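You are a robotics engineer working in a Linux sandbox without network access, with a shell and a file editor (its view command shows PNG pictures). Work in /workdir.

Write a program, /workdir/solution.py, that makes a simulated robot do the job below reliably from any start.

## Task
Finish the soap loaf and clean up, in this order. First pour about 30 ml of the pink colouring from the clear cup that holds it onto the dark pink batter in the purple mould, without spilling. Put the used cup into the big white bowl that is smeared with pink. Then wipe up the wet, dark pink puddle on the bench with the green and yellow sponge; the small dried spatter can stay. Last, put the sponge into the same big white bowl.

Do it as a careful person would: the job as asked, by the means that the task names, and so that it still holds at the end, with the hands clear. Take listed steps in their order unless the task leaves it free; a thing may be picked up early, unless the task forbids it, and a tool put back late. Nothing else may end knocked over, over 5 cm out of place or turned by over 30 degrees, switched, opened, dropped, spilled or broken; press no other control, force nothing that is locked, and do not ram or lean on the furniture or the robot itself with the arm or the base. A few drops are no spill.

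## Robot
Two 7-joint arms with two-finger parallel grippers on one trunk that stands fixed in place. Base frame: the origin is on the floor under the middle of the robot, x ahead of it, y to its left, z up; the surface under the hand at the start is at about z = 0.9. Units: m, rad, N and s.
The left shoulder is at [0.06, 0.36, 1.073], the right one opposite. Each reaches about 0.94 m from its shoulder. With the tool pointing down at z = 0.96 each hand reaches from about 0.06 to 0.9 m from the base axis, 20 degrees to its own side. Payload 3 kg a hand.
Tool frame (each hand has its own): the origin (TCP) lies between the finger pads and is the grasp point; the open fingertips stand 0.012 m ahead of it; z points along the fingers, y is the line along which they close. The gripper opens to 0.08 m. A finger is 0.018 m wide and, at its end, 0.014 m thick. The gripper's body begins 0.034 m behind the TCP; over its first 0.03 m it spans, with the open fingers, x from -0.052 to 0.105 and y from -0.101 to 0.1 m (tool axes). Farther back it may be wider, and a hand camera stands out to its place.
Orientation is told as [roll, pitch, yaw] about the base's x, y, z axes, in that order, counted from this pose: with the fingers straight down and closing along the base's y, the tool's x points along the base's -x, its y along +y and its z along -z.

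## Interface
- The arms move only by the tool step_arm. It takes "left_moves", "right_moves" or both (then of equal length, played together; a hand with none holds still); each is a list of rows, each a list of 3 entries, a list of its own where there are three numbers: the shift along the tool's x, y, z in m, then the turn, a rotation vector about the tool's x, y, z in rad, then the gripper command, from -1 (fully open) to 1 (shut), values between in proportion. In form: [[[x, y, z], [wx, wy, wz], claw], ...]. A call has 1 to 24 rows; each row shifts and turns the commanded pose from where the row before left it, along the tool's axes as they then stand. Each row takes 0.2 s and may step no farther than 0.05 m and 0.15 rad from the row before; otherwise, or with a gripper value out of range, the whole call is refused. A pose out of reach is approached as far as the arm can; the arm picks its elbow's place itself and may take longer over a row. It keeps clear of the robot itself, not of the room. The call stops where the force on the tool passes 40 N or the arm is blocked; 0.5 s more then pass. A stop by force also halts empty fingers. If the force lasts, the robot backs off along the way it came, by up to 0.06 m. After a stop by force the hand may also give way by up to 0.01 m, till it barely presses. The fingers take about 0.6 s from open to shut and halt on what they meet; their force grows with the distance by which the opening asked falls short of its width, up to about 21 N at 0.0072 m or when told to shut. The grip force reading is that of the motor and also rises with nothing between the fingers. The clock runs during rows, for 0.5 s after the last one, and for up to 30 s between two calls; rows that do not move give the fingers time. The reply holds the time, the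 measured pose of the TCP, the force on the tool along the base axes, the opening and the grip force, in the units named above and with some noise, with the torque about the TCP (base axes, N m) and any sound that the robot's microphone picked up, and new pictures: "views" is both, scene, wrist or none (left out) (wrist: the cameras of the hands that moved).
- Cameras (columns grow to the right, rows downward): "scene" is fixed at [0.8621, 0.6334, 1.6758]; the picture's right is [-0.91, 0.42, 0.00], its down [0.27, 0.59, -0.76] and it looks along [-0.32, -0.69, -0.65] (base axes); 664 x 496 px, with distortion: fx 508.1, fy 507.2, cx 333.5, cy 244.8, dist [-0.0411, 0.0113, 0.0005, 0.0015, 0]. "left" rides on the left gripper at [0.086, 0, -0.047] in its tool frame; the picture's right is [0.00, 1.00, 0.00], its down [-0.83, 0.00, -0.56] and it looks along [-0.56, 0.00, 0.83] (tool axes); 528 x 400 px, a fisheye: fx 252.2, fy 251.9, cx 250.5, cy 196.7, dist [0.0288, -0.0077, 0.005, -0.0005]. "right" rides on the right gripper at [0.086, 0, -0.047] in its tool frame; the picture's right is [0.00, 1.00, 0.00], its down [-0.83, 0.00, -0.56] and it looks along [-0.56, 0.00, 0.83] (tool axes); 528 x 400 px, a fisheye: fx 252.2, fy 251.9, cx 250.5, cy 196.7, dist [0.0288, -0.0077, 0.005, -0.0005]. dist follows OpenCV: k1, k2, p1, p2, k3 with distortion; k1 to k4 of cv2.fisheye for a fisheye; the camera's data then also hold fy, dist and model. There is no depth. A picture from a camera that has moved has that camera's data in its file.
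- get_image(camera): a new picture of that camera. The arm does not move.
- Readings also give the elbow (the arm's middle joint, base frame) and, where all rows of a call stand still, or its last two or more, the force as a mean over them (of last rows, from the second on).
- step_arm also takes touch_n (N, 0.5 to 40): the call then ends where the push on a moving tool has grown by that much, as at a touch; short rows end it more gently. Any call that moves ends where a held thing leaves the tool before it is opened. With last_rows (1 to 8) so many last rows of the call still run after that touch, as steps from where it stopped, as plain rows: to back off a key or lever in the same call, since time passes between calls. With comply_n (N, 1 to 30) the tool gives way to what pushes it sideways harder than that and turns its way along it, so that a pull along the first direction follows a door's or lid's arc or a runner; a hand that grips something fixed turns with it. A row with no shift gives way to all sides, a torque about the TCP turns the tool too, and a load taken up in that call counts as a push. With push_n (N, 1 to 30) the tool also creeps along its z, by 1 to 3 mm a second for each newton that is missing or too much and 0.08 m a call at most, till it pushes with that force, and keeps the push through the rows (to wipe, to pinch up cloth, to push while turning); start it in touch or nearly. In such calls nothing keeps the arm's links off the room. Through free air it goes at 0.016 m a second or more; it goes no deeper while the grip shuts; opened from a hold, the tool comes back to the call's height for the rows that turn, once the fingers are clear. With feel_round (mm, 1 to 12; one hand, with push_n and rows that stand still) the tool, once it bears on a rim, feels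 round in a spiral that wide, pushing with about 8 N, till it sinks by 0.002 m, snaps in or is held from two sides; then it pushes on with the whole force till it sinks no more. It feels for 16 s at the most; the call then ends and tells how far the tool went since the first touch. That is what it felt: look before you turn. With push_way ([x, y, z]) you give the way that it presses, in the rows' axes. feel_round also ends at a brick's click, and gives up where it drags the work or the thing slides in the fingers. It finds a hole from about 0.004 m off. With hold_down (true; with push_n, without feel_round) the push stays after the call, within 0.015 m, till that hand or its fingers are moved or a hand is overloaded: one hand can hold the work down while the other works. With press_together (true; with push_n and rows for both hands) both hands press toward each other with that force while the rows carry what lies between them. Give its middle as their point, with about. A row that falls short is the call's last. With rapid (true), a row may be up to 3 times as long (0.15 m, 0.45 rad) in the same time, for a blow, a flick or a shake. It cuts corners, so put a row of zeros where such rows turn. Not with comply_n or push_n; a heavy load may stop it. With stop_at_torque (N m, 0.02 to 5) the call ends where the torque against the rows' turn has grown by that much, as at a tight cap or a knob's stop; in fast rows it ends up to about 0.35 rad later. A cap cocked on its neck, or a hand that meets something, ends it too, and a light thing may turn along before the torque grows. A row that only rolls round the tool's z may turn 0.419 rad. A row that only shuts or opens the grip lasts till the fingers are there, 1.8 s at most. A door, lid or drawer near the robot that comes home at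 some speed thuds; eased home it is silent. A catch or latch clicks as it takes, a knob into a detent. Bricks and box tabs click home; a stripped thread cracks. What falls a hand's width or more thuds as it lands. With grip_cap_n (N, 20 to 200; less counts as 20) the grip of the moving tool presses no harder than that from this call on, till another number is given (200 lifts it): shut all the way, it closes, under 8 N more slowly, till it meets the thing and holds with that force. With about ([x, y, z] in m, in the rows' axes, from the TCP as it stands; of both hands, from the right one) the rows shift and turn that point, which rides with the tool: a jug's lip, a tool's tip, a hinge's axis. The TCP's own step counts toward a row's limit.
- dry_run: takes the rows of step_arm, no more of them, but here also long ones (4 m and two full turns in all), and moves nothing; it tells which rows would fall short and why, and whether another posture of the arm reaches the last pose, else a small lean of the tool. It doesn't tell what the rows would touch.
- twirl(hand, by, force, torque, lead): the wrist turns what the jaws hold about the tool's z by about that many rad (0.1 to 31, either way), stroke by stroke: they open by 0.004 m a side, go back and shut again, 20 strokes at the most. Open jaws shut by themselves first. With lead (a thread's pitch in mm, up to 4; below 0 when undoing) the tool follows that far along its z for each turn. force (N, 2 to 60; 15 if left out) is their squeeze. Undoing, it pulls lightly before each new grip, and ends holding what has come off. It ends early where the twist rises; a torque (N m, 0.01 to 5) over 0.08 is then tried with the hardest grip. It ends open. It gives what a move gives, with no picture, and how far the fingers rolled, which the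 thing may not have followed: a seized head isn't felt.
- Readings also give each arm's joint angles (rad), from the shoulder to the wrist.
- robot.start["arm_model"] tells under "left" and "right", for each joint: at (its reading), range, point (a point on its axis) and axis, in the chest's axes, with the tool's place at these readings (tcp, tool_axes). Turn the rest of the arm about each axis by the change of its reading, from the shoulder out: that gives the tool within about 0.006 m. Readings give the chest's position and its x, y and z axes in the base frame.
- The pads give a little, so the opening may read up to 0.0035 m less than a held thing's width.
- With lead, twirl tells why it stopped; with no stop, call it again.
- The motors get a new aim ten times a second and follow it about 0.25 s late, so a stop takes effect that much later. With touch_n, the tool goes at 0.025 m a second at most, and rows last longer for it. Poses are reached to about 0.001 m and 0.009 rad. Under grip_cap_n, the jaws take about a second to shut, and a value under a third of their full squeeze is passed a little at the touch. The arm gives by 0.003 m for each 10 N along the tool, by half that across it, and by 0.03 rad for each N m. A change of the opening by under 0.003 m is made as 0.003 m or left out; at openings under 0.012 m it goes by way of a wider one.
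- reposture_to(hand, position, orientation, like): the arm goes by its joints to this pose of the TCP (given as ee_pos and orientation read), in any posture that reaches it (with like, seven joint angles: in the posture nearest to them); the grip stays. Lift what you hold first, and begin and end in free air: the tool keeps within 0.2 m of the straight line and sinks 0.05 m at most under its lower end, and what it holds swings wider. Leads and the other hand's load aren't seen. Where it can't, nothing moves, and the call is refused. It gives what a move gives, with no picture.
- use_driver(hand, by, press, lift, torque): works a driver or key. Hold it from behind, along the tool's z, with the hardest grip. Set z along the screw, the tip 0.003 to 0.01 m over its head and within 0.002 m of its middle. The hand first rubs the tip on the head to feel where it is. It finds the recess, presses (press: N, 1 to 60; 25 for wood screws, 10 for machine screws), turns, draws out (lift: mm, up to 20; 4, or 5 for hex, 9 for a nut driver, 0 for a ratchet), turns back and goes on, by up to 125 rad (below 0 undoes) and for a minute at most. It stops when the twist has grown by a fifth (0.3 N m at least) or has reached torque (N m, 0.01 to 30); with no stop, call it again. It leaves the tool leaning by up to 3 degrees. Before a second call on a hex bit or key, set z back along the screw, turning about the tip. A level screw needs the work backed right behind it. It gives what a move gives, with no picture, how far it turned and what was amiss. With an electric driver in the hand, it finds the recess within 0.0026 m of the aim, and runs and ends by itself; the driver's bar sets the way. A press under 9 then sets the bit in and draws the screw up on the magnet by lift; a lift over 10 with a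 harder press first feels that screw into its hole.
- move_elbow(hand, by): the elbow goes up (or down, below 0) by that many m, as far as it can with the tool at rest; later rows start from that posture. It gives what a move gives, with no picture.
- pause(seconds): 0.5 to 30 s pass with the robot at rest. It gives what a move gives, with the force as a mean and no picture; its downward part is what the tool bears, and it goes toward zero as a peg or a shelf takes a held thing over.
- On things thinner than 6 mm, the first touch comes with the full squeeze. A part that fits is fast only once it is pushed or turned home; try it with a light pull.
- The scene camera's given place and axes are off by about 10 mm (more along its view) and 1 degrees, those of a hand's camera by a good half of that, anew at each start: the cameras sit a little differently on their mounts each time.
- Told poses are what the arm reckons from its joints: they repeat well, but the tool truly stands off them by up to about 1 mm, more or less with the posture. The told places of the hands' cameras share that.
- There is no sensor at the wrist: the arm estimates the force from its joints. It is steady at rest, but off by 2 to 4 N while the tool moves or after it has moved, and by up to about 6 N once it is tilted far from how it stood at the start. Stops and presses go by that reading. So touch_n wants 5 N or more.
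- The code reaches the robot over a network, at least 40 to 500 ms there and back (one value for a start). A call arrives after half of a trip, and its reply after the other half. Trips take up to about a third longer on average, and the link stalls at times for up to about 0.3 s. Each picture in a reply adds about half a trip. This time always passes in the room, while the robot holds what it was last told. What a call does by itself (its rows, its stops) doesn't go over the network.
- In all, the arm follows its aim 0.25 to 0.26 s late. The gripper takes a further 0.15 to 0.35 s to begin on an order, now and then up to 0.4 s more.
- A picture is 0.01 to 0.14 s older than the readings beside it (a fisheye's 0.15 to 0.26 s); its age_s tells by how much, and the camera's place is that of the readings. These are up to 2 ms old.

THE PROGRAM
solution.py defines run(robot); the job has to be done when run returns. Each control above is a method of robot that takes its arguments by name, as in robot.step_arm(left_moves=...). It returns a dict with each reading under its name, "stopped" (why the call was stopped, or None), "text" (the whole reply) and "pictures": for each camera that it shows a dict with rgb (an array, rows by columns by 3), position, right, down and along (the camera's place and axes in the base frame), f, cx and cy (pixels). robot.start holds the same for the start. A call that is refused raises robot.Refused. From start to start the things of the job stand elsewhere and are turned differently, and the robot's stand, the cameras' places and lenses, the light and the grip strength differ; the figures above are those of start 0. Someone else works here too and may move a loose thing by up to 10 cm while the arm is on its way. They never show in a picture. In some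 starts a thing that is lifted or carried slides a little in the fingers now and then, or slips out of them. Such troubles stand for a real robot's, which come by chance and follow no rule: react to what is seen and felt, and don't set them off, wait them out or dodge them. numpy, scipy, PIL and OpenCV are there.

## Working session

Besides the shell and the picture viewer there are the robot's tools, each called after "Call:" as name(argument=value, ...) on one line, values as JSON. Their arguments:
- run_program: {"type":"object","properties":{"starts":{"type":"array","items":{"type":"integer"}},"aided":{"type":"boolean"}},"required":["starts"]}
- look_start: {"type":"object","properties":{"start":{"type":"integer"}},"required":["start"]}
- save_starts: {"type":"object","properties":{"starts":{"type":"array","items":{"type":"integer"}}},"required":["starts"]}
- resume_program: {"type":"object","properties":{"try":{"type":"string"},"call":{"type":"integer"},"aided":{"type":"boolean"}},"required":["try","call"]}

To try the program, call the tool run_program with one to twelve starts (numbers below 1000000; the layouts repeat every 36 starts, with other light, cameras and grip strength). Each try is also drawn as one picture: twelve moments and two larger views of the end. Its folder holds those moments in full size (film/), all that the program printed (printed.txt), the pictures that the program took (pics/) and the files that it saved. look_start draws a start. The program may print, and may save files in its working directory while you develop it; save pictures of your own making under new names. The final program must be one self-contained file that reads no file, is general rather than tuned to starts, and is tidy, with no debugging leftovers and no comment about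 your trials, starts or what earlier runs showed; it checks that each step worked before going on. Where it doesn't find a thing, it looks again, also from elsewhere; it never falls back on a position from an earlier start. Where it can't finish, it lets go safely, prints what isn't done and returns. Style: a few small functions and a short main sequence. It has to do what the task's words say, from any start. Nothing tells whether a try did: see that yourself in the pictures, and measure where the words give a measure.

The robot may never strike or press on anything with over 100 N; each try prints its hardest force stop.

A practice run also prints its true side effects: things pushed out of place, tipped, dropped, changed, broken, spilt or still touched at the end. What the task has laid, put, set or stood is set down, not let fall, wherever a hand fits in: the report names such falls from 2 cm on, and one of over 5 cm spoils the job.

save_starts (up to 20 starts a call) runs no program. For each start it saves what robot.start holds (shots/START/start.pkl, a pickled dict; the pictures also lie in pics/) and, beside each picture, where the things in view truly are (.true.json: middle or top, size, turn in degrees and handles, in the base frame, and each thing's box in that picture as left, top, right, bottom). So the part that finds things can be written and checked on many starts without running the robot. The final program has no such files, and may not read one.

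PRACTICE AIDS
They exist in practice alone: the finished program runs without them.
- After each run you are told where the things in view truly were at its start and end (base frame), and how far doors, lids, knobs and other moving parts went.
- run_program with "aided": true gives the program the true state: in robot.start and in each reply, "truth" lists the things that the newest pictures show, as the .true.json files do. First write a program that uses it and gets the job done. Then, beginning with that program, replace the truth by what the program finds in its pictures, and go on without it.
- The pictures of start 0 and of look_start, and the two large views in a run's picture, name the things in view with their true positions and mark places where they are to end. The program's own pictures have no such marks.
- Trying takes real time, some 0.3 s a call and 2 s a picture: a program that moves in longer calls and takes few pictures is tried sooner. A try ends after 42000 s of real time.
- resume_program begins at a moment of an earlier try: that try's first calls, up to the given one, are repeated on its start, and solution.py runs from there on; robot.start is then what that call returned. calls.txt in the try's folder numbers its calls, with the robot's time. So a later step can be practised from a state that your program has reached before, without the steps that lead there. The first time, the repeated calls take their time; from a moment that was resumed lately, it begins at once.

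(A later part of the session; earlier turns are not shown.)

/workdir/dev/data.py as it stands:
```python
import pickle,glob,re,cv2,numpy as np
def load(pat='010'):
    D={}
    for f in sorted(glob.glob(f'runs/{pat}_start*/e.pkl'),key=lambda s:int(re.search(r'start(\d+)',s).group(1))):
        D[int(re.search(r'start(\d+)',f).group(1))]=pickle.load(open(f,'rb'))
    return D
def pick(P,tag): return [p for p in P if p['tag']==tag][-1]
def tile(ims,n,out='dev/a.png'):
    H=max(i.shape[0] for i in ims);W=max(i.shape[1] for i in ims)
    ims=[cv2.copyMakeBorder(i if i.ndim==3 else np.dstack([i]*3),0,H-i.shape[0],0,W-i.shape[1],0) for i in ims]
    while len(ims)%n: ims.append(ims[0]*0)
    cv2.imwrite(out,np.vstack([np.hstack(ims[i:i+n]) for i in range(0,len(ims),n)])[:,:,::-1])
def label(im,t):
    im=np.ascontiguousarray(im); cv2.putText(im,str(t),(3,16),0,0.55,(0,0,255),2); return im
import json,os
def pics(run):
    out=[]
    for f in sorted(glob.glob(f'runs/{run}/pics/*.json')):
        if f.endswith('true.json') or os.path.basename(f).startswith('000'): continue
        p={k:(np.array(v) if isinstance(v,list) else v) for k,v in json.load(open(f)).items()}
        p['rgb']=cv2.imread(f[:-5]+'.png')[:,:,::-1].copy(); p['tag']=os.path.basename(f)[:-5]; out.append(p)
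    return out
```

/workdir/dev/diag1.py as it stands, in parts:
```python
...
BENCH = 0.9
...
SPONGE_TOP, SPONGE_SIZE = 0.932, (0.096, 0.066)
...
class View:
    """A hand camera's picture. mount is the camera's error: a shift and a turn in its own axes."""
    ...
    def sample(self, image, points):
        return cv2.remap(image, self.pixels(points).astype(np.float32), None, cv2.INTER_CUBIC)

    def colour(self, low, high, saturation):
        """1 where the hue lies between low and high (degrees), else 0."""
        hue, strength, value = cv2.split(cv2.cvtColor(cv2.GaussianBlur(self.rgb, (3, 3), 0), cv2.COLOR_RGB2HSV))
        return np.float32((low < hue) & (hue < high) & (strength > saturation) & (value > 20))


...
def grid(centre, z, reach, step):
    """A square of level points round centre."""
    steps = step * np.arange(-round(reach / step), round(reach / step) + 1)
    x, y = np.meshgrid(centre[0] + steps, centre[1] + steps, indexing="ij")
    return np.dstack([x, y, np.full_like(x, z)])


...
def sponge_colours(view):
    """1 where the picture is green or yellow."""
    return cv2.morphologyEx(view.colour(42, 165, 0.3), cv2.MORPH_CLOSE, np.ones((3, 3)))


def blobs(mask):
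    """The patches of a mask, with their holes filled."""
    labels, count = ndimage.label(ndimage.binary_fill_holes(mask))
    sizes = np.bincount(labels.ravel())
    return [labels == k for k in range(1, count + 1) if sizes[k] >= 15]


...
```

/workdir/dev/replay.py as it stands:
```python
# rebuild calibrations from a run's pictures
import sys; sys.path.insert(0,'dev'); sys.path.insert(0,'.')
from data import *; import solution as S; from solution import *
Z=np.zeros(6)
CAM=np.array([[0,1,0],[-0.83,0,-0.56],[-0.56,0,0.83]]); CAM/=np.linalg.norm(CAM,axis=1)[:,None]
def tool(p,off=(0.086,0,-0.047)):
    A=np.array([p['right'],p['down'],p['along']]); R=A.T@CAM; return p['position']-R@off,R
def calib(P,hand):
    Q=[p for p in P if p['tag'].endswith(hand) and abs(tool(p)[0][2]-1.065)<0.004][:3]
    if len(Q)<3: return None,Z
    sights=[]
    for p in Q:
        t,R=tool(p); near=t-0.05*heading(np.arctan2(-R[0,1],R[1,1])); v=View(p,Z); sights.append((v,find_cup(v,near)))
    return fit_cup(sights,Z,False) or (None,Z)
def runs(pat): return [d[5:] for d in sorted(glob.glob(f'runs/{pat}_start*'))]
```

Call:
run_program(starts=[250109,17334,618572,871798,46283,189996,285470,23535,68428,953093,807366,177332])

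```text
start 250109: the program ran to its end; ended at 265 s after 152 calls; force stops 0; side effects: none; picture: runs/020_start250109/film.png
truly, at the start (base frame, m): colour cup middle [0.574, -0.039, 0.939], turned 89.0 degrees; purple soap mould middle [0.842, -0.017, 0.943], turned -94.0 degrees; batter bowl middle [0.747, 0.189, 0.962], turned -96.0 degrees; sponge middle [0.313, 0.002, 0.916]; bottle cap middle [0.761, -0.255, 1.057], turned 0.0 degrees; jar lid middle [0.664, -0.285, 0.983], turned -90.0 degrees; jar lid middle [0.675, -0.349, 1.009], turned -90.0 degrees; gold mica jar middle [0.675, -0.349, 0.995], turned -90.0 degrees; lotion base bottle middle [0.761, -0.255, 0.981], turned 0.0 degrees; mister head middle [0.823, -0.246, 1.006], slid to -0.0 (shut 0.0, open 0.007); jar lid middle [0.676, -0.348, 0.973], turned 80.0 degrees; jar lid middle [0.841, -0.337, 1.06], turned -90.0 degrees; jar lid middle [0.731, -0.363, 0.993], turned -88.0 degrees; sugar jar middle [0.664, -0.285, 0.943], turned -90.0 degrees; jar lid middle [0.73, -0.307, 0.951], turned -162.0 degrees; batter scoop middle [0.728, -0.149, 0.914], turned -1.0 degrees
truly, at the end (base frame, m): colour cup middle [0.773, 0.167, 0.943], turned -64.0 degrees; purple soap mould middle [0.842, -0.017, 0.943], turned -94.0 degrees; batter bowl middle [0.751, 0.188, 0.962], turned -96.0 degrees; sponge middle [0.705, 0.171, 0.952]; jar lid middle [0.838, 0.3, 1.047], turned -120.0 degrees; blender shaft middle [0.92, 0.217, 1.06], turned 168.0 degrees; blender button middle [0.688, 0.345, 0.953], slid to -0.0 (shut 0.0, open 0.002); brown measuring spoon middle [0.711, 0.3, 0.908], turned -154.0 degrees; soy wax jar middle [0.838, 0.3, 0.976], turned -120.0 degrees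; steel measuring spoon middle [0.699, 0.312, 0.906], turned -167.0 degrees; stick blender middle [0.649, 0.351, 0.925], turned 79.0 degrees; recipe note middle [0.95, 0.312, 1.101], its own corners [[0.912, 0.348, 1.1], [0.904, 0.287, 1.099], [0.988, 0.275, 1.1], [0.996, 0.337, 1.1]], 100% lying open; steel swirl stick middle [0.974, 0.187, 1.004], turned 97.0 degrees; jar lid middle [0.956, 0.328, 1.092], turned -120.0 degrees; brown spatula middle [0.985, 0.199, 1.015], turned 104.0 degrees; whisk middle [0.96, 0.197, 1.019], turned 96.0 degrees
truly, parts that move: mister head slides from 0 (shut) to 7 (open) mm: -0 at the start, -0 to -0 on the way, -0 at the end; scoop release wire turns from 0 (shut) to 2 (open) degrees: -0 at the start, -0 to -0 on the way, -0 at the end; pump head slides from 0 (shut) to 7 (open) mm: -0 at the start, -0 to -0 on the way, -0 at the end; blender button slides from 0 (shut) to 2 (open) mm: -0 at the start, -0 to -0 on the way, -0 at the end; thermometer button slides from 0 (shut) to 2 (open) mm: -0 at the start, -0 to -0 on the way, -0 at the end
Poured 29.1 ml of 73.2 ml.
Done.

start 17334: the program ran to its end; ended at 262 s after 151 calls; force stops 0; side effects: none; picture: runs/020_start17334/film.png
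truly, at the start (base frame, m): colour cup middle [0.487, -0.347, 0.939], turned 66.0 degrees; purple soap mould middle [0.893, -0.067, 0.943], turned -94.0 degrees; batter bowl middle [0.797, 0.139, 0.962], turned -96.0 degrees; sponge middle [0.445, 0.209, 0.916]; jar lid middle [0.714, -0.335, 0.983], turned -90.0 degrees; bottle cap middle [0.811, -0.305, 1.057], turned 0.0 degrees; jar lid middle [0.725, -0.399, 1.009], turned -90.0 degrees
truly, at the end (base frame, m): colour cup middle [0.818, 0.12, 0.943], turned -87.0 degrees; purple soap mould middle [0.892, -0.066, 0.943], turned -94.0 degrees; batter bowl middle [0.797, 0.14, 0.962], turned -96.0 degrees; sponge middle [0.75, 0.123, 0.952]; jar lid middle [0.888, 0.25, 1.047], turned -120.0 degrees; blender shaft middle [0.97, 0.168, 1.06], turned 168.0 degrees; blender button middle [0.738, 0.295, 0.953], slid to -0.0 (shut 0.0, open 0.002); brown measuring spoon middle [0.761, 0.25, 0.908], turned -154.0 degrees; soy wax jar middle [0.888, 0.25, 0.976], turned -120.0 degrees; steel measuring spoon middle [0.749, 0.262, 0.906], turned -167.0 degrees; stick blender middle [0.699, 0.302, 0.925], turned 79.0 degrees; recipe note middle [1.0, 0.262, 1.101], its own corners [[0.962, 0.299, 1.1], [0.954, 0.237, 1.099], [1.038, 0.225, 1.1], [1.046, 0.287, 1.1]], 100% lying open; steel swirl stick middle [1.024, 0.137, 1.004], turned 97.0 degrees; jar lid middle [1.006, 0.278, 1.092], turned -120.0 degrees; brown spatula middle [1.035, 0.149, 1.015], turned 104.0 degrees; whisk middle [1.01, 0.147, 1.019], turned 96.0 degrees
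truly, parts that move: mister head slides from 0 (shut) to 7 (open) mm: -0 at the start, -0 to -0 on the way, -0 at the end; scoop release wire turns from 0 (shut) to 2 (open) degrees: -0 at the start, -0 to -0 on the way, -0 at the end; pump head slides from 0 (shut) to 7 (open) mm: -0 at the start, -0 to -0 on the way, -0 at the end; blender button slides from 0 (shut) to 2 (open) mm: -0 at the start, -0 to -0 on the way, -0 at the end; thermometer button slides from 0 (shut) to 2 (open) mm: -0 at the start, -0 to -0 on the way, -0 at the end
Poured 31.8 ml of 72.3 ml.
Done.

start 618572: the program ran to its end; ended at 317 s after 152 calls; force stops 0; side effects: none; picture: runs/020_start618572/film.png
truly, at the start (base frame, m): colour cup middle [0.471, -0.331, 0.939], turned 109.0 degrees; purple soap mould middle [0.842, -0.067, 0.943], turned -94.0 degrees; batter bowl middle [0.747, 0.139, 0.962], turned -96.0 degrees; sponge middle [0.263, 0.147, 0.916]; jar lid middle [0.675, -0.399, 1.009], turned -90.0 degrees; bottle cap middle [0.761, -0.305, 1.057], turned 0.0 degrees; bottle cap middle [0.691, -0.569, 1.093], turned -60.0 degrees; gold mica jar middle [0.675, -0.399, 0.995], turned -90.0 degrees; jar lid middle [0.664, -0.335, 0.983], turned -90.0 degrees; jar lid middle [0.676, -0.398, 0.973], turned 80.0 degrees; jar lid middle [0.731, -0.413, 0.993], turned -88.0 degrees; jar lid middle [0.677, -0.467, 0.973], turned -125.0 degrees; jar lid middle [0.841, -0.387, 1.06], turned -90.0 degrees; jar lid middle [0.838, 0.25, 1.047], turned -120.0 degrees; blender button middle [0.688, 0.295, 0.953], slid to -0.0 (shut 0.0, open 0.002); bottle cap middle [0.868, -0.445, 1.096], turned -102.0 degrees
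truly, at the end (base frame, m): colour cup middle [0.767, 0.119, 0.943], turned -42.0 degrees; purple soap mould middle [0.842, -0.067, 0.943], turned -94.0 degrees; batter bowl middle [0.747, 0.139, 0.962], turned -96.0 degrees; sponge middle [0.701, 0.116, 0.952]; jar lid middle [0.838, 0.25, 1.047], turned -120.0 degrees; blender shaft middle [0.92, 0.167, 1.06], turned 168.0 degrees; blender button middle [0.688, 0.295, 0.953], slid to -0.0 (shut 0.0, open 0.002); brown measuring spoon middle [0.711, 0.25, 0.908], turned -154.0 degrees; soy wax jar middle [0.838, 0.25, 0.976], turned -120.0 degrees; steel measuring spoon middle [0.699, 0.262, 0.906], turned -167.0 degrees; stick blender middle [0.649, 0.301, 0.925], turned 79.0 degrees; recipe note middle [0.95, 0.262, 1.101], its own corners [[0.912, 0.298, 1.1], [0.904, 0.237, 1.099], [0.988, 0.225, 1.1], [0.996, 0.287, 1.1]], 100% lying open; steel swirl stick middle [0.974, 0.137, 1.004], turned 97.0 degrees; brown spatula middle [0.985, 0.149, 1.015], turned 104.0 degrees; jar lid middle [0.956, 0.278, 1.092], turned -120.0 degrees; whisk middle [0.96, 0.147, 1.019], turned 96.0 degrees
truly, parts that move: blender button slides from 0 (shut) to 2 (open) mm: -0 at the start, -0 to -0 on the way, -0 at the end; mister head slides from 0 (shut) to 7 (open) mm: -0 at the start, -0 to -0 on the way, -0 at the end; scoop release wire turns from 0 (shut) to 2 (open) degrees: -0 at the start, -0 to -0 on the way, -0 at the end; pump head slides from 0 (shut) to 7 (open) mm: -0 at the start, -0 to -0 on the way, -0 at the end; thermometer button slides from 0 (shut) to 2 (open) mm: -0 at the start, -0 to -0 on the way, -0 at the end
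Poured 30.8 ml of 74.0 ml.
Done.

start 871798: the program ran to its end; ended at 250 s after 151 calls; force stops 0; side effects: none; picture: runs/020_start871798/film.png
truly, at the start (base frame, m): colour cup middle [0.478, -0.355, 0.939], turned -8.0 degrees; purple soap mould middle [0.842, -0.117, 0.943], turned -94.0 degrees; batter bowl middle [0.747, 0.089, 0.962], turned -96.0 degrees; sponge middle [0.405, 0.107, 0.916]; jar lid middle [0.838, 0.2, 1.047], turned -120.0 degrees; jar lid middle [0.675, -0.449, 1.009], turned -90.0 degrees; bottle cap middle [0.761, -0.355, 1.057], turned 0.0 degrees; jar lid middle [0.664, -0.385, 0.983], turned -90.0 degrees; blender button middle [0.688, 0.245, 0.953], slid to -0.0 (shut 0.0, open 0.002); gold mica jar middle [0.675, -0.449, 0.995], turned -90.0 degrees; jar lid middle [0.676, -0.448, 0.973], turned 80.0 degrees; stick blender middle [0.649, 0.251, 0.925], turned 79.0 degrees; blender shaft middle [0.92, 0.117, 1.06], turned 168.0 degrees; bottle cap middle [0.691, -0.619, 1.093], turned -60.0 degrees; thermometer button middle [0.659, 0.326, 0.932], slid to -0.0 (shut 0.0, open 0.002); jar lid middle [0.731, -0.463, 0.993], turned -88.0 degrees
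truly, at the end (base frame, m): colour cup middle [0.766, 0.074, 0.943], turned -162.0 degrees; purple soap mould middle [0.842, -0.117, 0.943], turned -94.0 degrees; batter bowl middle [0.747, 0.088, 0.962], turned -96.0 degrees; sponge middle [0.699, 0.071, 0.952]; jar lid middle [0.838, 0.2, 1.047], turned -120.0 degrees; blender shaft middle [0.92, 0.117, 1.06], turned 168.0 degrees; blender button middle [0.688, 0.245, 0.953], slid to -0.0 (shut 0.0, open 0.002); brown measuring spoon middle [0.711, 0.2, 0.908], turned -154.0 degrees; soy wax jar middle [0.838, 0.2, 0.976], turned -120.0 degrees; steel measuring spoon middle [0.699, 0.212, 0.906], turned -167.0 degrees; stick blender middle [0.649, 0.251, 0.925], turned 79.0 degrees; recipe note middle [0.95, 0.212, 1.101], its own corners [[0.912, 0.248, 1.1], [0.904, 0.187, 1.099], [0.988, 0.175, 1.1], [0.996, 0.237, 1.1]], 100% lying open; steel swirl stick middle [0.974, 0.087, 1.004], turned 97.0 degrees; jar lid middle [0.956, 0.228, 1.092], turned -120.0 degrees; brown spatula middle [0.985, 0.099, 1.015], turned 104.0 degrees; whisk middle [0.96, 0.097, 1.019], turned 96.0 degrees
truly, parts that move: blender button slides from 0 (shut) to 2 (open) mm: -0 at the start, -0 to -0 on the way, -0 at the end; thermometer button slides from 0 (shut) to 2 (open) mm: -0 at the start, -0 to -0 on the way, -0 at the end; scoop release wire turns from 0 (shut) to 2 (open) degrees: -0 at the start, -0 to -0 on the way, -0 at the end; mister head slides from 0 (shut) to 7 (open) mm: -0 at the start, -0 to -0 on the way, -0 at the end; pump head slides from 0 (shut) to 7 (open) mm: -0 at the start, -0 to -0 on the way, -0 at the end
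Poured 29.7 ml of 72.8 ml.
Done.

start 46283: the program ran to its end; ended at 263 s after 153 calls; force stops 0; side effects: none; picture: runs/020_start46283/film.png
truly, at the start (base frame, m): colour cup middle [0.567, -0.172, 0.939], turned -98.0 degrees; purple soap mould middle [0.892, -0.017, 0.943], turned -94.0 degrees; batter bowl middle [0.797, 0.189, 0.962], turned -96.0 degrees; sponge middle [0.439, 0.202, 0.916]; bottle cap middle [0.811, -0.255, 1.057], turned 0.0 degrees; jar lid middle [0.725, -0.349, 1.009], turned -90.0 degrees; jar lid middle [0.714, -0.285, 0.983], turned -90.0 degrees; gold mica jar middle [0.725, -0.349, 0.995], turned -90.0 degrees; jar lid middle [0.726, -0.348, 0.973], turned 80.0 degrees; bottle cap middle [0.741, -0.519, 1.093], turned -60.0 degrees; jar lid middle [0.781, -0.363, 0.993], turned -88.0 degrees; jar lid middle [0.891, -0.337, 1.06], turned -90.0 degrees; jar lid middle [0.727, -0.417, 0.973], turned -125.0 degrees; sugar jar middle [0.714, -0.285, 0.943], turned -90.0 degrees; lotion base bottle middle [0.811, -0.255, 0.981], turned 0.0 degrees; jar lid middle [0.78, -0.307, 0.951], turned -162.0 degrees
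truly, at the end (base frame, m): colour cup middle [0.83, 0.168, 0.943], turned 107.0 degrees; purple soap mould middle [0.892, -0.017, 0.943], turned -94.0 degrees; batter bowl middle [0.808, 0.188, 0.962], turned -95.0 degrees; sponge middle [0.759, 0.169, 0.953]; jar lid middle [0.888, 0.3, 1.047], turned -120.0 degrees; blender shaft middle [0.97, 0.217, 1.06], turned 168.0 degrees; blender button middle [0.738, 0.345, 0.953], slid to -0.0 (shut 0.0, open 0.002); brown measuring spoon middle [0.761, 0.3, 0.908], turned -154.0 degrees; soy wax jar middle [0.888, 0.3, 0.976], turned -120.0 degrees; steel measuring spoon middle [0.749, 0.312, 0.906], turned -167.0 degrees; stick blender middle [0.699, 0.351, 0.925], turned 79.0 degrees; recipe note middle [1.0, 0.312, 1.101], its own corners [[0.962, 0.348, 1.1], [0.954, 0.287, 1.099], [1.038, 0.275, 1.1], [1.046, 0.337, 1.1]], 100% lying open; steel swirl stick middle [1.024, 0.187, 1.004], turned 97.0 degrees; jar lid middle [1.006, 0.328, 1.092], turned -120.0 degrees; brown spatula middle [1.035, 0.199, 1.015], turned 104.0 degrees; whisk middle [1.01, 0.197, 1.019], turned 96.0 degrees
truly, parts that move: mister head slides from 0 (shut) to 7 (open) mm: -0 at the start, -0 to -0 on the way, -0 at the end; scoop release wire turns from 0 (shut) to 2 (open) degrees: -0 at the start, -0 to -0 on the way, -0 at the end; pump head slides from 0 (shut) to 7 (open) mm: -0 at the start, -0 to -0 on the way, -0 at the end; blender button slides from 0 (shut) to 2 (open) mm: -0 at the start, -0 to -0 on the way, -0 at the end; thermometer button slides from 0 (shut) to 2 (open) mm: -0 at the start, -0 to -0 on the way, -0 at the end
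Poured 29.9 ml of 73.6 ml.
Done.

start 189996: the program ran to its end; ended at 255 s after 155 calls; force stops 0; side effects: none; picture: runs/020_start189996/film.png
truly, at the start (base frame, m): colour cup middle [0.474, -0.295, 0.939], turned -126.0 degrees; purple soap mould middle [0.892, -0.067, 0.943], turned -94.0 degrees; batter bowl middle [0.797, 0.139, 0.962], turned -96.0 degrees; sponge middle [0.392, 0.066, 0.916]; jar lid middle [0.725, -0.399, 1.009], turned -90.0 degrees; jar lid middle [0.714, -0.335, 0.983], turned -90.0 degrees; bottle cap middle [0.811, -0.305, 1.057], turned 0.0 degrees; gold mica jar middle [0.725, -0.399, 0.995], turned -90.0 degrees; bottle cap middle [0.741, -0.569, 1.093], turned -60.0 degrees; jar lid middle [0.726, -0.398, 0.973], turned 80.0 degrees; jar lid middle [0.781, -0.413, 0.993], turned -88.0 degrees; jar lid middle [0.727, -0.467, 0.973], turned -125.0 degrees; sugar jar middle [0.714, -0.335, 0.943], turned -90.0 degrees; umber oxide jar middle [0.726, -0.398, 0.938], turned 80.0 degrees; jar lid middle [0.78, -0.357, 0.951], turned -162.0 degrees; jar lid middle [0.891, -0.387, 1.06], turned -90.0 degrees
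truly, at the end (base frame, m): colour cup middle [0.817, 0.122, 0.943], turned 79.0 degrees; purple soap mould middle [0.892, -0.067, 0.943], turned -94.0 degrees; batter bowl middle [0.796, 0.138, 0.962], turned -95.0 degrees; sponge middle [0.751, 0.116, 0.952]; jar lid middle [0.888, 0.25, 1.047], turned -120.0 degrees; blender shaft middle [0.97, 0.167, 1.06], turned 168.0 degrees; blender button middle [0.738, 0.295, 0.953], slid to -0.0 (shut 0.0, open 0.002); brown measuring spoon middle [0.761, 0.25, 0.908], turned -154.0 degrees; steel measuring spoon middle [0.749, 0.262, 0.906], turned -167.0 degrees; soy wax jar middle [0.888, 0.25, 0.976], turned -120.0 degrees; stick blender middle [0.699, 0.301, 0.925], turned 79.0 degrees; recipe note middle [1.0, 0.262, 1.101], its own corners [[0.962, 0.298, 1.1], [0.954, 0.237, 1.099], [1.038, 0.225, 1.1], [1.046, 0.287, 1.1]], 100% lying open; steel swirl stick middle [1.024, 0.137, 1.004], turned 97.0 degrees; jar lid middle [1.006, 0.278, 1.092], turned -120.0 degrees; brown spatula middle [1.035, 0.149, 1.015], turned 104.0 degrees; wooden mould box middle [0.892, -0.067, 0.938], turned -94.0 degrees
truly, parts that move: mister head slides from 0 (shut) to 7 (open) mm: -0 at the start, -0 to -0 on the way, -0 at the end; scoop release wire turns from 0 (shut) to 2 (open) degrees: -0 at the start, -0 to -0 on the way, -0 at the end; pump head slides from 0 (shut) to 7 (open) mm: -0 at the start, -0 to -0 on the way, -0 at the end; blender button slides from 0 (shut) to 2 (open) mm: -0 at the start, -0 to -0 on the way, -0 at the end; thermometer button slides from 0 (shut) to 2 (open) mm: -0 at the start, -0 to -0 on the way, -0 at the end
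Poured 31.8 ml of 72.6 ml.
Done.

start 285470: the program ran to its end; ended at 266 s after 152 calls; force stops 0; side effects: none; picture: runs/020_start285470/film.png
truly, at the start (base frame, m): colour cup middle [0.44, -0.258, 0.939], turned -69.0 degrees; purple soap mould middle [0.842, -0.067, 0.943], turned -94.0 degrees; batter bowl middle [0.747, 0.139, 0.962], turned -96.0 degrees; sponge middle [0.336, 0.22, 0.916]; bottle cap middle [0.761, -0.305, 1.057], turned 0.0 degrees; jar lid middle [0.664, -0.335, 0.983], turned -90.0 degrees; jar lid middle [0.675, -0.399, 1.009], turned -90.0 degrees; gold mica jar middle [0.675, -0.399, 0.995], turned -90.0 degrees; jar lid middle [0.676, -0.398, 0.973], turned 80.0 degrees; lotion base bottle middle [0.761, -0.305, 0.981], turned 0.0 degrees; jar lid middle [0.731, -0.413, 0.993], turned -88.0 degrees; sugar jar middle [0.664, -0.335, 0.943], turned -90.0 degrees; mister head middle [0.823, -0.296, 1.006], slid to -0.0 (shut 0.0, open 0.007); jar lid middle [0.841, -0.387, 1.06], turned -90.0 degrees; jar lid middle [0.73, -0.357, 0.951], turned -162.0 degrees; copper mica jar middle [0.841, -0.387, 1.043], turned -90.0 degrees
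truly, at the end (base frame, m): colour cup middle [0.769, 0.12, 0.943], turned 136.0 degrees; purple soap mould middle [0.842, -0.067, 0.943], turned -94.0 degrees; batter bowl middle [0.747, 0.139, 0.962], turned -96.0 degrees; sponge middle [0.701, 0.121, 0.952]; jar lid middle [0.838, 0.25, 1.047], turned -120.0 degrees; blender shaft middle [0.92, 0.167, 1.06], turned 168.0 degrees; blender button middle [0.688, 0.295, 0.953], slid to -0.0 (shut 0.0, open 0.002); brown measuring spoon middle [0.711, 0.25, 0.908], turned -154.0 degrees; soy wax jar middle [0.838, 0.25, 0.976], turned -120.0 degrees; steel measuring spoon middle [0.699, 0.262, 0.906], turned -167.0 degrees; stick blender middle [0.649, 0.301, 0.925], turned 79.0 degrees; recipe note middle [0.95, 0.262, 1.101], its own corners [[0.912, 0.298, 1.1], [0.904, 0.237, 1.099], [0.988, 0.225, 1.1], [0.996, 0.287, 1.1]], 100% lying open; steel swirl stick middle [0.974, 0.137, 1.004], turned 97.0 degrees; jar lid middle [0.956, 0.278, 1.092], turned -120.0 degrees; brown spatula middle [0.985, 0.149, 1.015], turned 104.0 degrees; whisk middle [0.96, 0.147, 1.019], turned 96.0 degrees
truly, parts that move: mister head slides from 0 (shut) to 7 (open) mm: -0 at the start, -0 to -0 on the way, -0 at the end; scoop release wire turns from 0 (shut) to 2 (open) degrees: -0 at the start, -0 to -0 on the way, -0 at the end; pump head slides from 0 (shut) to 7 (open) mm: -0 at the start, -0 to -0 on the way, -0 at the end; blender button slides from 0 (shut) to 2 (open) mm: -0 at the start, -0 to -0 on the way, -0 at the end; thermometer button slides from 0 (shut) to 2 (open) mm: -0 at the start, -0 to -0 on the way, -0 at the end
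Poured 30.2 ml of 73.8 ml.
Done.

start 23535: the program ran to its end; ended at 276 s after 151 calls; force stops 0; side effects: none; picture: runs/020_start23535/film.png
truly, at the start (base frame, m): colour cup middle [0.575, -0.206, 0.939], turned -73.0 degrees; purple soap mould middle [0.892, -0.067, 0.943], turned -94.0 degrees; batter bowl middle [0.797, 0.139, 0.962], turned -96.0 degrees; sponge middle [0.366, 0.123, 0.916]; jar lid middle [0.888, 0.25, 1.047], turned -120.0 degrees; blender button middle [0.738, 0.295, 0.953], slid to -0.0 (shut 0.0, open 0.002); stick blender middle [0.699, 0.301, 0.925], turned 79.0 degrees; thermometer button middle [0.709, 0.376, 0.932], slid to -0.0 (shut 0.0, open 0.002); brown measuring spoon middle [0.761, 0.25, 0.908], turned -154.0 degrees; steel measuring spoon middle [0.749, 0.262, 0.906], turned -167.0 degrees; blender shaft middle [0.97, 0.167, 1.06], turned 168.0 degrees; small mixing cup middle [0.778, 0.363, 0.928], turned -90.0 degrees; soy wax jar middle [0.888, 0.25, 0.976], turned -120.0 degrees; infrared thermometer middle [0.66, 0.39, 0.916], turned -78.0 degrees; recipe note middle [1.0, 0.262, 1.101], its own corners [[0.962, 0.298, 1.1], [0.954, 0.237, 1.099], [1.038, 0.225, 1.1], [1.046, 0.287, 1.1]], 100% lying open; bottle cap middle [0.811, -0.305, 1.057], turned 0.0 degrees
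truly, at the end (base frame, m): colour cup middle [0.819, 0.122, 0.943], turned 132.0 degrees; purple soap mould middle [0.892, -0.067, 0.943], turned -94.0 degrees; batter bowl middle [0.798, 0.138, 0.962], turned -97.0 degrees; sponge middle [0.752, 0.119, 0.952]; jar lid middle [0.888, 0.25, 1.047], turned -120.0 degrees; blender shaft middle [0.97, 0.167, 1.06], turned 168.0 degrees; blender button middle [0.738, 0.295, 0.953], slid to -0.0 (shut 0.0, open 0.002); brown measuring spoon middle [0.761, 0.25, 0.908], turned -154.0 degrees; soy wax jar middle [0.888, 0.25, 0.976], turned -120.0 degrees; steel measuring spoon middle [0.749, 0.262, 0.906], turned -167.0 degrees; stick blender middle [0.699, 0.301, 0.925], turned 79.0 degrees; recipe note middle [1.0, 0.262, 1.101], its own corners [[0.962, 0.298, 1.1], [0.954, 0.237, 1.099], [1.038, 0.225, 1.1], [1.046, 0.287, 1.1]], 100% lying open; steel swirl stick middle [1.024, 0.137, 1.004], turned 97.0 degrees; jar lid middle [1.006, 0.278, 1.092], turned -120.0 degrees; brown spatula middle [1.035, 0.149, 1.015], turned 104.0 degrees; whisk middle [1.01, 0.147, 1.019], turned 96.0 degrees
truly, parts that move: blender button slides from 0 (shut) to 2 (open) mm: -0 at the start, -0 to -0 on the way, -0 at the end; thermometer button slides from 0 (shut) to 2 (open) mm: -0 at the start, -0 to -0 on the way, -0 at the end; mister head slides from 0 (shut) to 7 (open) mm: -0 at the start, -0 to -0 on the way, -0 at the end; scoop release wire turns from 0 (shut) to 2 (open) degrees: -0 at the start, -0 to -0 on the way, -0 at the end; pump head slides from 0 (shut) to 7 (open) mm: -0 at the start, -0 to -0 on the way, -0 at the end
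Poured 30.5 ml of 73.0 ml.
Done.

start 68428: the program ran to its end; ended at 285 s after 151 calls; force stops 0; side effects: none; picture: runs/020_start68428/film.png
truly, at the start (base frame, m): colour cup middle [0.378, -0.252, 0.939], turned 113.0 degrees; purple soap mould middle [0.843, -0.117, 0.943], turned -94.0 degrees; batter bowl middle [0.747, 0.089, 0.962], turned -96.0 degrees; sponge middle [0.27, 0.138, 0.916]; jar lid middle [0.664, -0.385, 0.983], turned -90.0 degrees; jar lid middle [0.675, -0.449, 1.009], turned -90.0 degrees; bottle cap middle [0.761, -0.355, 1.057], turned 0.0 degrees; gold mica jar middle [0.675, -0.449, 0.995], turned -90.0 degrees; jar lid middle [0.676, -0.448, 0.973], turned 80.0 degrees; sugar jar middle [0.664, -0.385, 0.943], turned -90.0 degrees; blender button middle [0.688, 0.245, 0.953], slid to -0.0 (shut 0.0, open 0.002); stick blender middle [0.649, 0.252, 0.925], turned 79.0 degrees; jar lid middle [0.731, -0.463, 0.993], turned -88.0 degrees; jar lid middle [0.677, -0.517, 0.973], turned -125.0 degrees; umber oxide jar middle [0.676, -0.448, 0.938], turned 80.0 degrees; batter scoop middle [0.728, -0.249, 0.914], turned -1.0 degrees
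truly, at the end (base frame, m): colour cup middle [0.768, 0.068, 0.943], turned -41.0 degrees; purple soap mould middle [0.842, -0.116, 0.943], turned -94.0 degrees; batter bowl middle [0.747, 0.089, 0.962], turned -96.0 degrees; sponge middle [0.701, 0.072, 0.952]; jar lid middle [0.838, 0.2, 1.047], turned -120.0 degrees; blender shaft middle [0.92, 0.118, 1.06], turned 168.0 degrees; blender button middle [0.688, 0.245, 0.953], slid to -0.0 (shut 0.0, open 0.002); brown measuring spoon middle [0.711, 0.2, 0.908], turned -154.0 degrees; soy wax jar middle [0.838, 0.2, 0.976], turned -120.0 degrees; steel measuring spoon middle [0.699, 0.212, 0.906], turned -167.0 degrees; stick blender middle [0.649, 0.252, 0.925], turned 79.0 degrees; recipe note middle [0.95, 0.212, 1.101], its own corners [[0.912, 0.249, 1.1], [0.904, 0.187, 1.099], [0.988, 0.175, 1.1], [0.996, 0.237, 1.1]], 100% lying open; steel swirl stick middle [0.974, 0.087, 1.004], turned 97.0 degrees; jar lid middle [0.956, 0.228, 1.092], turned -120.0 degrees; brown spatula middle [0.985, 0.099, 1.015], turned 104.0 degrees; whisk middle [0.96, 0.097, 1.019], turned 96.0 degrees
truly, parts that move: blender button slides from 0 (shut) to 2 (open) mm: -0 at the start, -0 to -0 on the way, -0 at the end; scoop release wire turns from 0 (shut) to 2 (open) degrees: -0 at the start, -0 to -0 on the way, -0 at the end; mister head slides from 0 (shut) to 7 (open) mm: -0 at the start, -0 to -0 on the way, -0 at the end; pump head slides from 0 (shut) to 7 (open) mm: -0 at the start, -0 to -0 on the way, -0 at the end; thermometer button slides from 0 (shut) to 2 (open) mm: -0 at the start, -0 to -0 on the way, -0 at the end
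Poured 29.1 ml of 72.6 ml.
Done.

start 953093: the program ran to its end; ended at 273 s after 154 calls; force stops 0; side effects: none; picture: runs/020_start953093/film.png
truly, at the start (base frame, m): colour cup middle [0.531, -0.263, 0.939], turned 27.0 degrees; purple soap mould middle [0.842, -0.067, 0.943], turned -94.0 degrees; batter bowl middle [0.747, 0.139, 0.962], turned -96.0 degrees; sponge middle [0.327, 0.155, 0.916]; bottle cap middle [0.761, -0.305, 1.057], turned 0.0 degrees; jar lid middle [0.838, 0.25, 1.047], turned -120.0 degrees; jar lid middle [0.675, -0.399, 1.009], turned -90.0 degrees; bottle cap middle [0.691, -0.569, 1.093], turned -60.0 degrees; blender button middle [0.688, 0.295, 0.953], slid to -0.0 (shut 0.0, open 0.002); jar lid middle [0.664, -0.335, 0.983], turned -90.0 degrees; gold mica jar middle [0.675, -0.399, 0.995], turned -90.0 degrees; jar lid middle [0.676, -0.398, 0.973], turned 80.0 degrees; stick blender middle [0.649, 0.301, 0.925], turned 79.0 degrees; jar lid middle [0.731, -0.413, 0.993], turned -88.0 degrees; jar lid middle [0.841, -0.387, 1.06], turned -90.0 degrees; blender shaft middle [0.92, 0.167, 1.06], turned 168.0 degrees
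truly, at the end (base frame, m): colour cup middle [0.777, 0.118, 0.943], turned -127.0 degrees; purple soap mould middle [0.842, -0.067, 0.943], turned -94.0 degrees; batter bowl middle [0.754, 0.138, 0.962], turned -94.0 degrees; sponge middle [0.707, 0.121, 0.952]; jar lid middle [0.838, 0.25, 1.047], turned -120.0 degrees; blender shaft middle [0.92, 0.167, 1.06], turned 168.0 degrees; blender button middle [0.688, 0.295, 0.953], slid to -0.0 (shut 0.0, open 0.002); brown measuring spoon middle [0.711, 0.25, 0.908], turned -154.0 degrees; soy wax jar middle [0.838, 0.25, 0.976], turned -120.0 degrees; steel measuring spoon middle [0.699, 0.262, 0.906], turned -167.0 degrees; stick blender middle [0.649, 0.301, 0.925], turned 79.0 degrees; recipe note middle [0.95, 0.262, 1.101], its own corners [[0.912, 0.298, 1.1], [0.904, 0.237, 1.099], [0.988, 0.225, 1.1], [0.996, 0.287, 1.1]], 100% lying open; steel swirl stick middle [0.974, 0.137, 1.004], turned 97.0 degrees; jar lid middle [0.956, 0.278, 1.092], turned -120.0 degrees; brown spatula middle [0.985, 0.149, 1.015], turned 104.0 degrees; whisk middle [0.96, 0.147, 1.019], turned 96.0 degrees
truly, parts that move: blender button slides from 0 (shut) to 2 (open) mm: -0 at the start, -0 to -0 on the way, -0 at the end; mister head slides from 0 (shut) to 7 (open) mm: -0 at the start, -0 to -0 on the way, -0 at the end; scoop release wire turns from 0 (shut) to 2 (open) degrees: -0 at the start, -0 to -0 on the way, -0 at the end; pump head slides from 0 (shut) to 7 (open) mm: -0 at the start, -0 to -0 on the way, -0 at the end; thermometer button slides from 0 (shut) to 2 (open) mm: -0 at the start, -0 to -0 on the way, -0 at the end
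Poured 30.3 ml of 72.8 ml.
Done.

start 807366: the program ran to its end; ended at 260 s after 153 calls; force stops 0; side effects: none; picture: runs/020_start807366/film.png
truly, at the start (base frame, m): colour cup middle [0.528, -0.294, 0.939], turned 47.0 degrees; purple soap mould middle [0.842, -0.067, 0.943], turned -94.0 degrees; batter bowl middle [0.747, 0.139, 0.962], turned -96.0 degrees; sponge middle [0.447, 0.074, 0.916]; bottle cap middle [0.761, -0.305, 1.057], turned 0.0 degrees; jar lid middle [0.664, -0.335, 0.983], turned -90.0 degrees; jar lid middle [0.675, -0.399, 1.009], turned -90.0 degrees; gold mica jar middle [0.675, -0.399, 0.995], turned -90.0 degrees; blender button middle [0.688, 0.295, 0.953], slid to -0.0 (shut 0.0, open 0.002); jar lid middle [0.838, 0.25, 1.047], turned -120.0 degrees; jar lid middle [0.676, -0.398, 0.973], turned 80.0 degrees; lotion base bottle middle [0.761, -0.305, 0.981], turned 0.0 degrees; jar lid middle [0.731, -0.413, 0.993], turned -88.0 degrees; jar lid middle [0.841, -0.387, 1.06], turned -90.0 degrees; mister head middle [0.823, -0.296, 1.006], slid to -0.0 (shut 0.0, open 0.007); sugar jar middle [0.664, -0.335, 0.943], turned -90.0 degrees
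truly, at the end (base frame, m): colour cup middle [0.773, 0.122, 0.943], turned -107.0 degrees; purple soap mould middle [0.842, -0.067, 0.943], turned -94.0 degrees; batter bowl middle [0.75, 0.139, 0.962], turned -96.0 degrees; sponge middle [0.704, 0.123, 0.952]; jar lid middle [0.838, 0.25, 1.047], turned -120.0 degrees; blender shaft middle [0.92, 0.167, 1.06], turned 168.0 degrees; blender button middle [0.688, 0.295, 0.953], slid to -0.0 (shut 0.0, open 0.002); brown measuring spoon middle [0.711, 0.25, 0.908], turned -154.0 degrees; soy wax jar middle [0.838, 0.25, 0.976], turned -120.0 degrees; steel measuring spoon middle [0.699, 0.262, 0.906], turned -167.0 degrees; stick blender middle [0.649, 0.301, 0.925], turned 79.0 degrees; recipe note middle [0.95, 0.262, 1.101], its own corners [[0.912, 0.298, 1.1], [0.904, 0.237, 1.099], [0.988, 0.225, 1.1], [0.996, 0.287, 1.1]], 100% lying open; steel swirl stick middle [0.974, 0.137, 1.004], turned 97.0 degrees; jar lid middle [0.956, 0.278, 1.092], turned -120.0 degrees; brown spatula middle [0.985, 0.149, 1.015], turned 104.0 degrees; whisk middle [0.96, 0.147, 1.019], turned 96.0 degrees
truly, parts that move: blender button slides from 0 (shut) to 2 (open) mm: -0 at the start, -0 to -0 on the way, -0 at the end; mister head slides from 0 (shut) to 7 (open) mm: -0 at the start, -0 to -0 on the way, -0 at the end; scoop release wire turns from 0 (shut) to 2 (open) degrees: -0 at the start, -0 to -0 on the way, -0 at the end; pump head slides from 0 (shut) to 7 (open) mm: -0 at the start, -0 to -0 on the way, -0 at the end; thermometer button slides from 0 (shut) to 2 (open) mm: -0 at the start, -0 to -0 on the way, -0 at the end
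Poured 31.8 ml of 71.5 ml.
Done.

start 177332: the program ran to its end; ended at 272 s after 155 calls; force stops 0; side effects: none; picture: runs/020_start177332/film.png
truly, at the start (base frame, m): colour cup middle [0.422, -0.131, 0.939], turned 30.0 degrees; purple soap mould middle [0.842, -0.017, 0.943], turned -94.0 degrees; batter bowl middle [0.747, 0.189, 0.962], turned -96.0 degrees; sponge middle [0.298, -0.047, 0.916]; bottle cap middle [0.761, -0.255, 1.057], turned 0.0 degrees; jar lid middle [0.838, 0.3, 1.047], turned -120.0 degrees; jar lid middle [0.664, -0.285, 0.983], turned -90.0 degrees; jar lid middle [0.675, -0.349, 1.009], turned -90.0 degrees; blender button middle [0.688, 0.345, 0.953], slid to -0.0 (shut 0.0, open 0.002); gold mica jar middle [0.675, -0.349, 0.995], turned -90.0 degrees; blender shaft middle [0.92, 0.217, 1.06], turned 168.0 degrees; jar lid middle [0.676, -0.348, 0.973], turned 80.0 degrees; stick blender middle [0.649, 0.351, 0.925], turned 79.0 degrees; brown measuring spoon middle [0.711, 0.3, 0.908], turned -154.0 degrees; sugar jar middle [0.664, -0.285, 0.943], turned -90.0 degrees; steel measuring spoon middle [0.699, 0.312, 0.906], turned -167.0 degrees
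truly, at the end (base frame, m): colour cup middle [0.767, 0.169, 0.943], turned -125.0 degrees; purple soap mould middle [0.842, -0.017, 0.943], turned -94.0 degrees; batter bowl middle [0.747, 0.189, 0.962], turned -96.0 degrees; sponge middle [0.7, 0.17, 0.952]; jar lid middle [0.838, 0.3, 1.047], turned -120.0 degrees; blender shaft middle [0.92, 0.217, 1.06], turned 168.0 degrees; blender button middle [0.688, 0.345, 0.953], slid to -0.0 (shut 0.0, open 0.002); brown measuring spoon middle [0.711, 0.3, 0.908], turned -154.0 degrees; soy wax jar middle [0.838, 0.3, 0.976], turned -120.0 degrees; steel measuring spoon middle [0.699, 0.312, 0.906], turned -167.0 degrees; stick blender middle [0.649, 0.351, 0.925], turned 79.0 degrees; recipe note middle [0.95, 0.312, 1.101], its own corners [[0.912, 0.348, 1.1], [0.904, 0.287, 1.099], [0.988, 0.275, 1.1], [0.996, 0.337, 1.1]], 100% lying open; steel swirl stick middle [0.974, 0.187, 1.004], turned 97.0 degrees; jar lid middle [0.956, 0.328, 1.092], turned -120.0 degrees; brown spatula middle [0.985, 0.199, 1.015], turned 104.0 degrees; whisk middle [0.96, 0.197, 1.019], turned 96.0 degrees
truly, parts that move: blender button slides from 0 (shut) to 2 (open) mm: -0 at the start, -0 to -0 on the way, -0 at the end; mister head slides from 0 (shut) to 7 (open) mm: -0 at the start, -0 to -0 on the way, -0 at the end; scoop release wire turns from 0 (shut) to 2 (open) degrees: -0 at the start, -0 to -0 on the way, -0 at the end; pump head slides from 0 (shut) to 7 (open) mm: -0 at the start, -0 to -0 on the way, -0 at the end; thermometer button slides from 0 (shut) to 2 (open) mm: -0 at the start, -0 to -0 on the way, -0 at the end
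Poured 29.1 ml of 74.3 ml.
Done.
```

```bash
cd /workdir && ls runs/020_start250109/film | head -20 && cat > dev/t28.py <<'EOF'
from replay import *
import sys
ims=[]
for r in runs(sys.argv[1]):
    P=pics(r); L=[p for p in P if p['tag'].endswith('left')]
    w=[p for p in L if abs(tool(p)[0][2]-1.1)<0.004 and tool(p)[1][0,0]<0][-1]
    ims+=[label(cv2.resize(w['rgb'][0:190,110:400],(305,200),interpolation=cv2.INTER_CUBIC),r[9:]+' wiped'),label(cv2.resize(L[-1]['rgb'][0:280,100:528],(305,200),interpolation=cv2.INTER_AREA),r[9:]+' end')]
tile(ims,6)
EOF
python dev/t28.py 020
```

```text
00_0s.png
01_20s.png
02_38s.png
03_59s.png
04_79s.png
05_97s.png
06_116s.png
07_137s.png
08_162s.png
09_192s.png
10_225s.png
11_265s.png
```

View /workdir/dev/a.png

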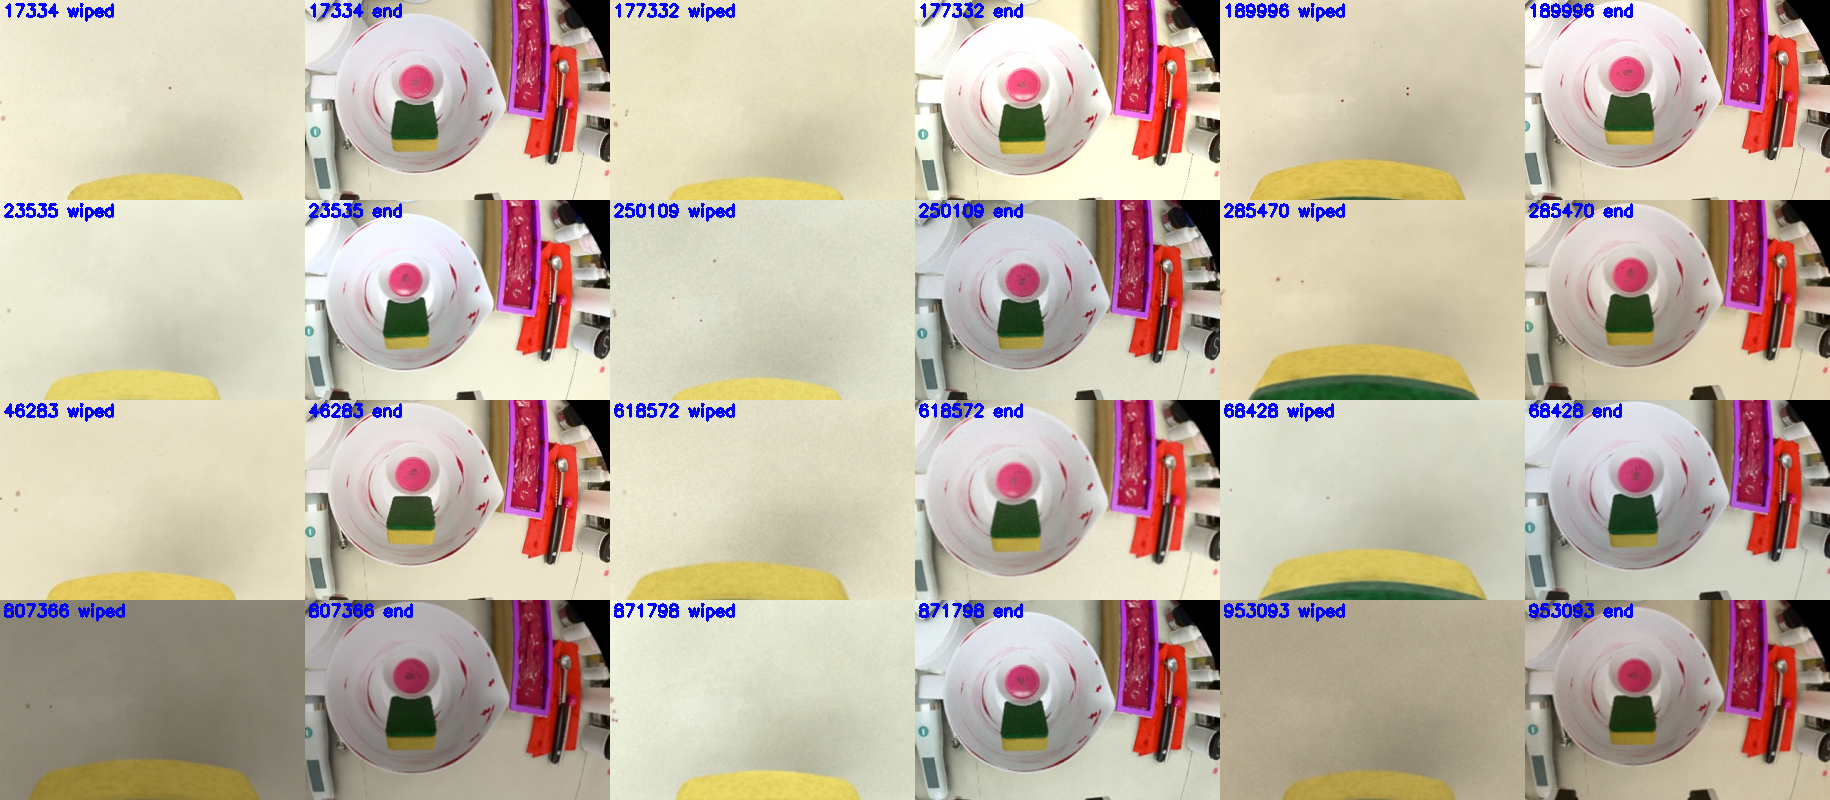

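```bash
cd /workdir && cat > dev/t29.py <<'EOF'
# sponge-sized green/yellow blobs that are not the sponge
from replay import *
def cands(view):
    green, either = view.colour(100, 165, 0.3), sponge_colours(view)
    top, foot = (grid((0.4, 0.05), z, 0.4, 0.002) for z in (SPONGE_TOP - 0.002, BENCH + 0.004))
    g=view.sample(green,top); out=[]
    for blob in blobs((view.sample(either, top) > 0.5) & (view.sample(either, foot) > 0.5)):
        centre, size, degrees = cv2.minAreaRect(top[blob][:, :2].astype(np.float32) * 1000)
        if max(size)>50 and min(size)>20: out.append((tuple(int(c) for c in centre),tuple(sorted(int(s) for s in size)),round(float(g[blob].mean()),2)))
    return out
n=0
for r in runs('020')+runs('016')+runs('013'):
    for p in pics(r):
        t,R=tool(p)
        if p['tag'].endswith('left') and abs(t[2]-1.27)<0.01:
            n+=1; c=[c for c in cands(View(p,Z)) if c[2]<0.3]
            if c: print(r,p['tag'],c)
for d in sorted(glob.glob('shots/*')):
    p=pickle.load(open(d+'/start.pkl','rb'))['pictures']['left']; n+=1; c=[c for c in cands(View(p,Z)) if c[2]<0.3]
    if c: print(d,c)
print(n)
EOF
python dev/t29.py | cut -c1-170 | tail -25
```

```text
016_start869520 124_left [((758, -136), (25, 92), 0.0)]
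016_start870775 125_left [((764, -127), (37, 105), 0.0)]
016_start870775 129_left [((764, -126), (38, 105), 0.0)]
013_start423016 090_left [((409, -85), (30, 76), 0.0), ((657, 358), (28, 52), 0.0)]
013_start423016 124_left [((773, -129), (36, 53), 0.0)]
013_start423016 127_left [((772, -131), (38, 56), 0.0)]
013_start814550 089_left [((407, -62), (32, 80), 0.0)]
013_start814550 092_left [((412, 59), (34, 98), 0.0), ((709, 377), (40, 55), 0.0)]
013_start814550 096_left [((404, -185), (22, 75), 0.0)]
013_start814550 105_left [((407, -60), (32, 82), 0.0), ((706, 376), (28, 50), 0.0)]
013_start814550 109_left [((412, 60), (34, 98), 0.0), ((710, 376), (39, 54), 0.0)]
013_start814550 121_left [((408, -62), (32, 82), 0.0), ((706, 376), (29, 50), 0.0)]
013_start814550 125_left [((414, 59), (32, 96), 0.0), ((709, 377), (40, 54), 0.0)]
013_start814550 137_left [((407, -60), (32, 81), 0.0)]
013_start814550 141_left [((412, 60), (33, 99), 0.0)]
013_start814550 144_left [((405, -184), (23, 73), 0.0)]
013_start875113 090_left [((405, -51), (27, 70), 0.0), ((653, 376), (25, 51), 0.0)]
013_start875113 123_left [((757, -161), (31, 94), 0.0)]
013_start875113 126_left [((764, -162), (26, 79), 0.0)]
shots/10010 [((695, 374), (24, 50), 0.0)]
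shots/17017 [((654, 364), (26, 50), 0.0)]
shots/22 [((704, 364), (35, 53), 0.0)]
shots/28028 [((697, 406), (26, 50), 0.0)]
shots/5005 [((748, 421), (26, 51), 0.0)]
197
```

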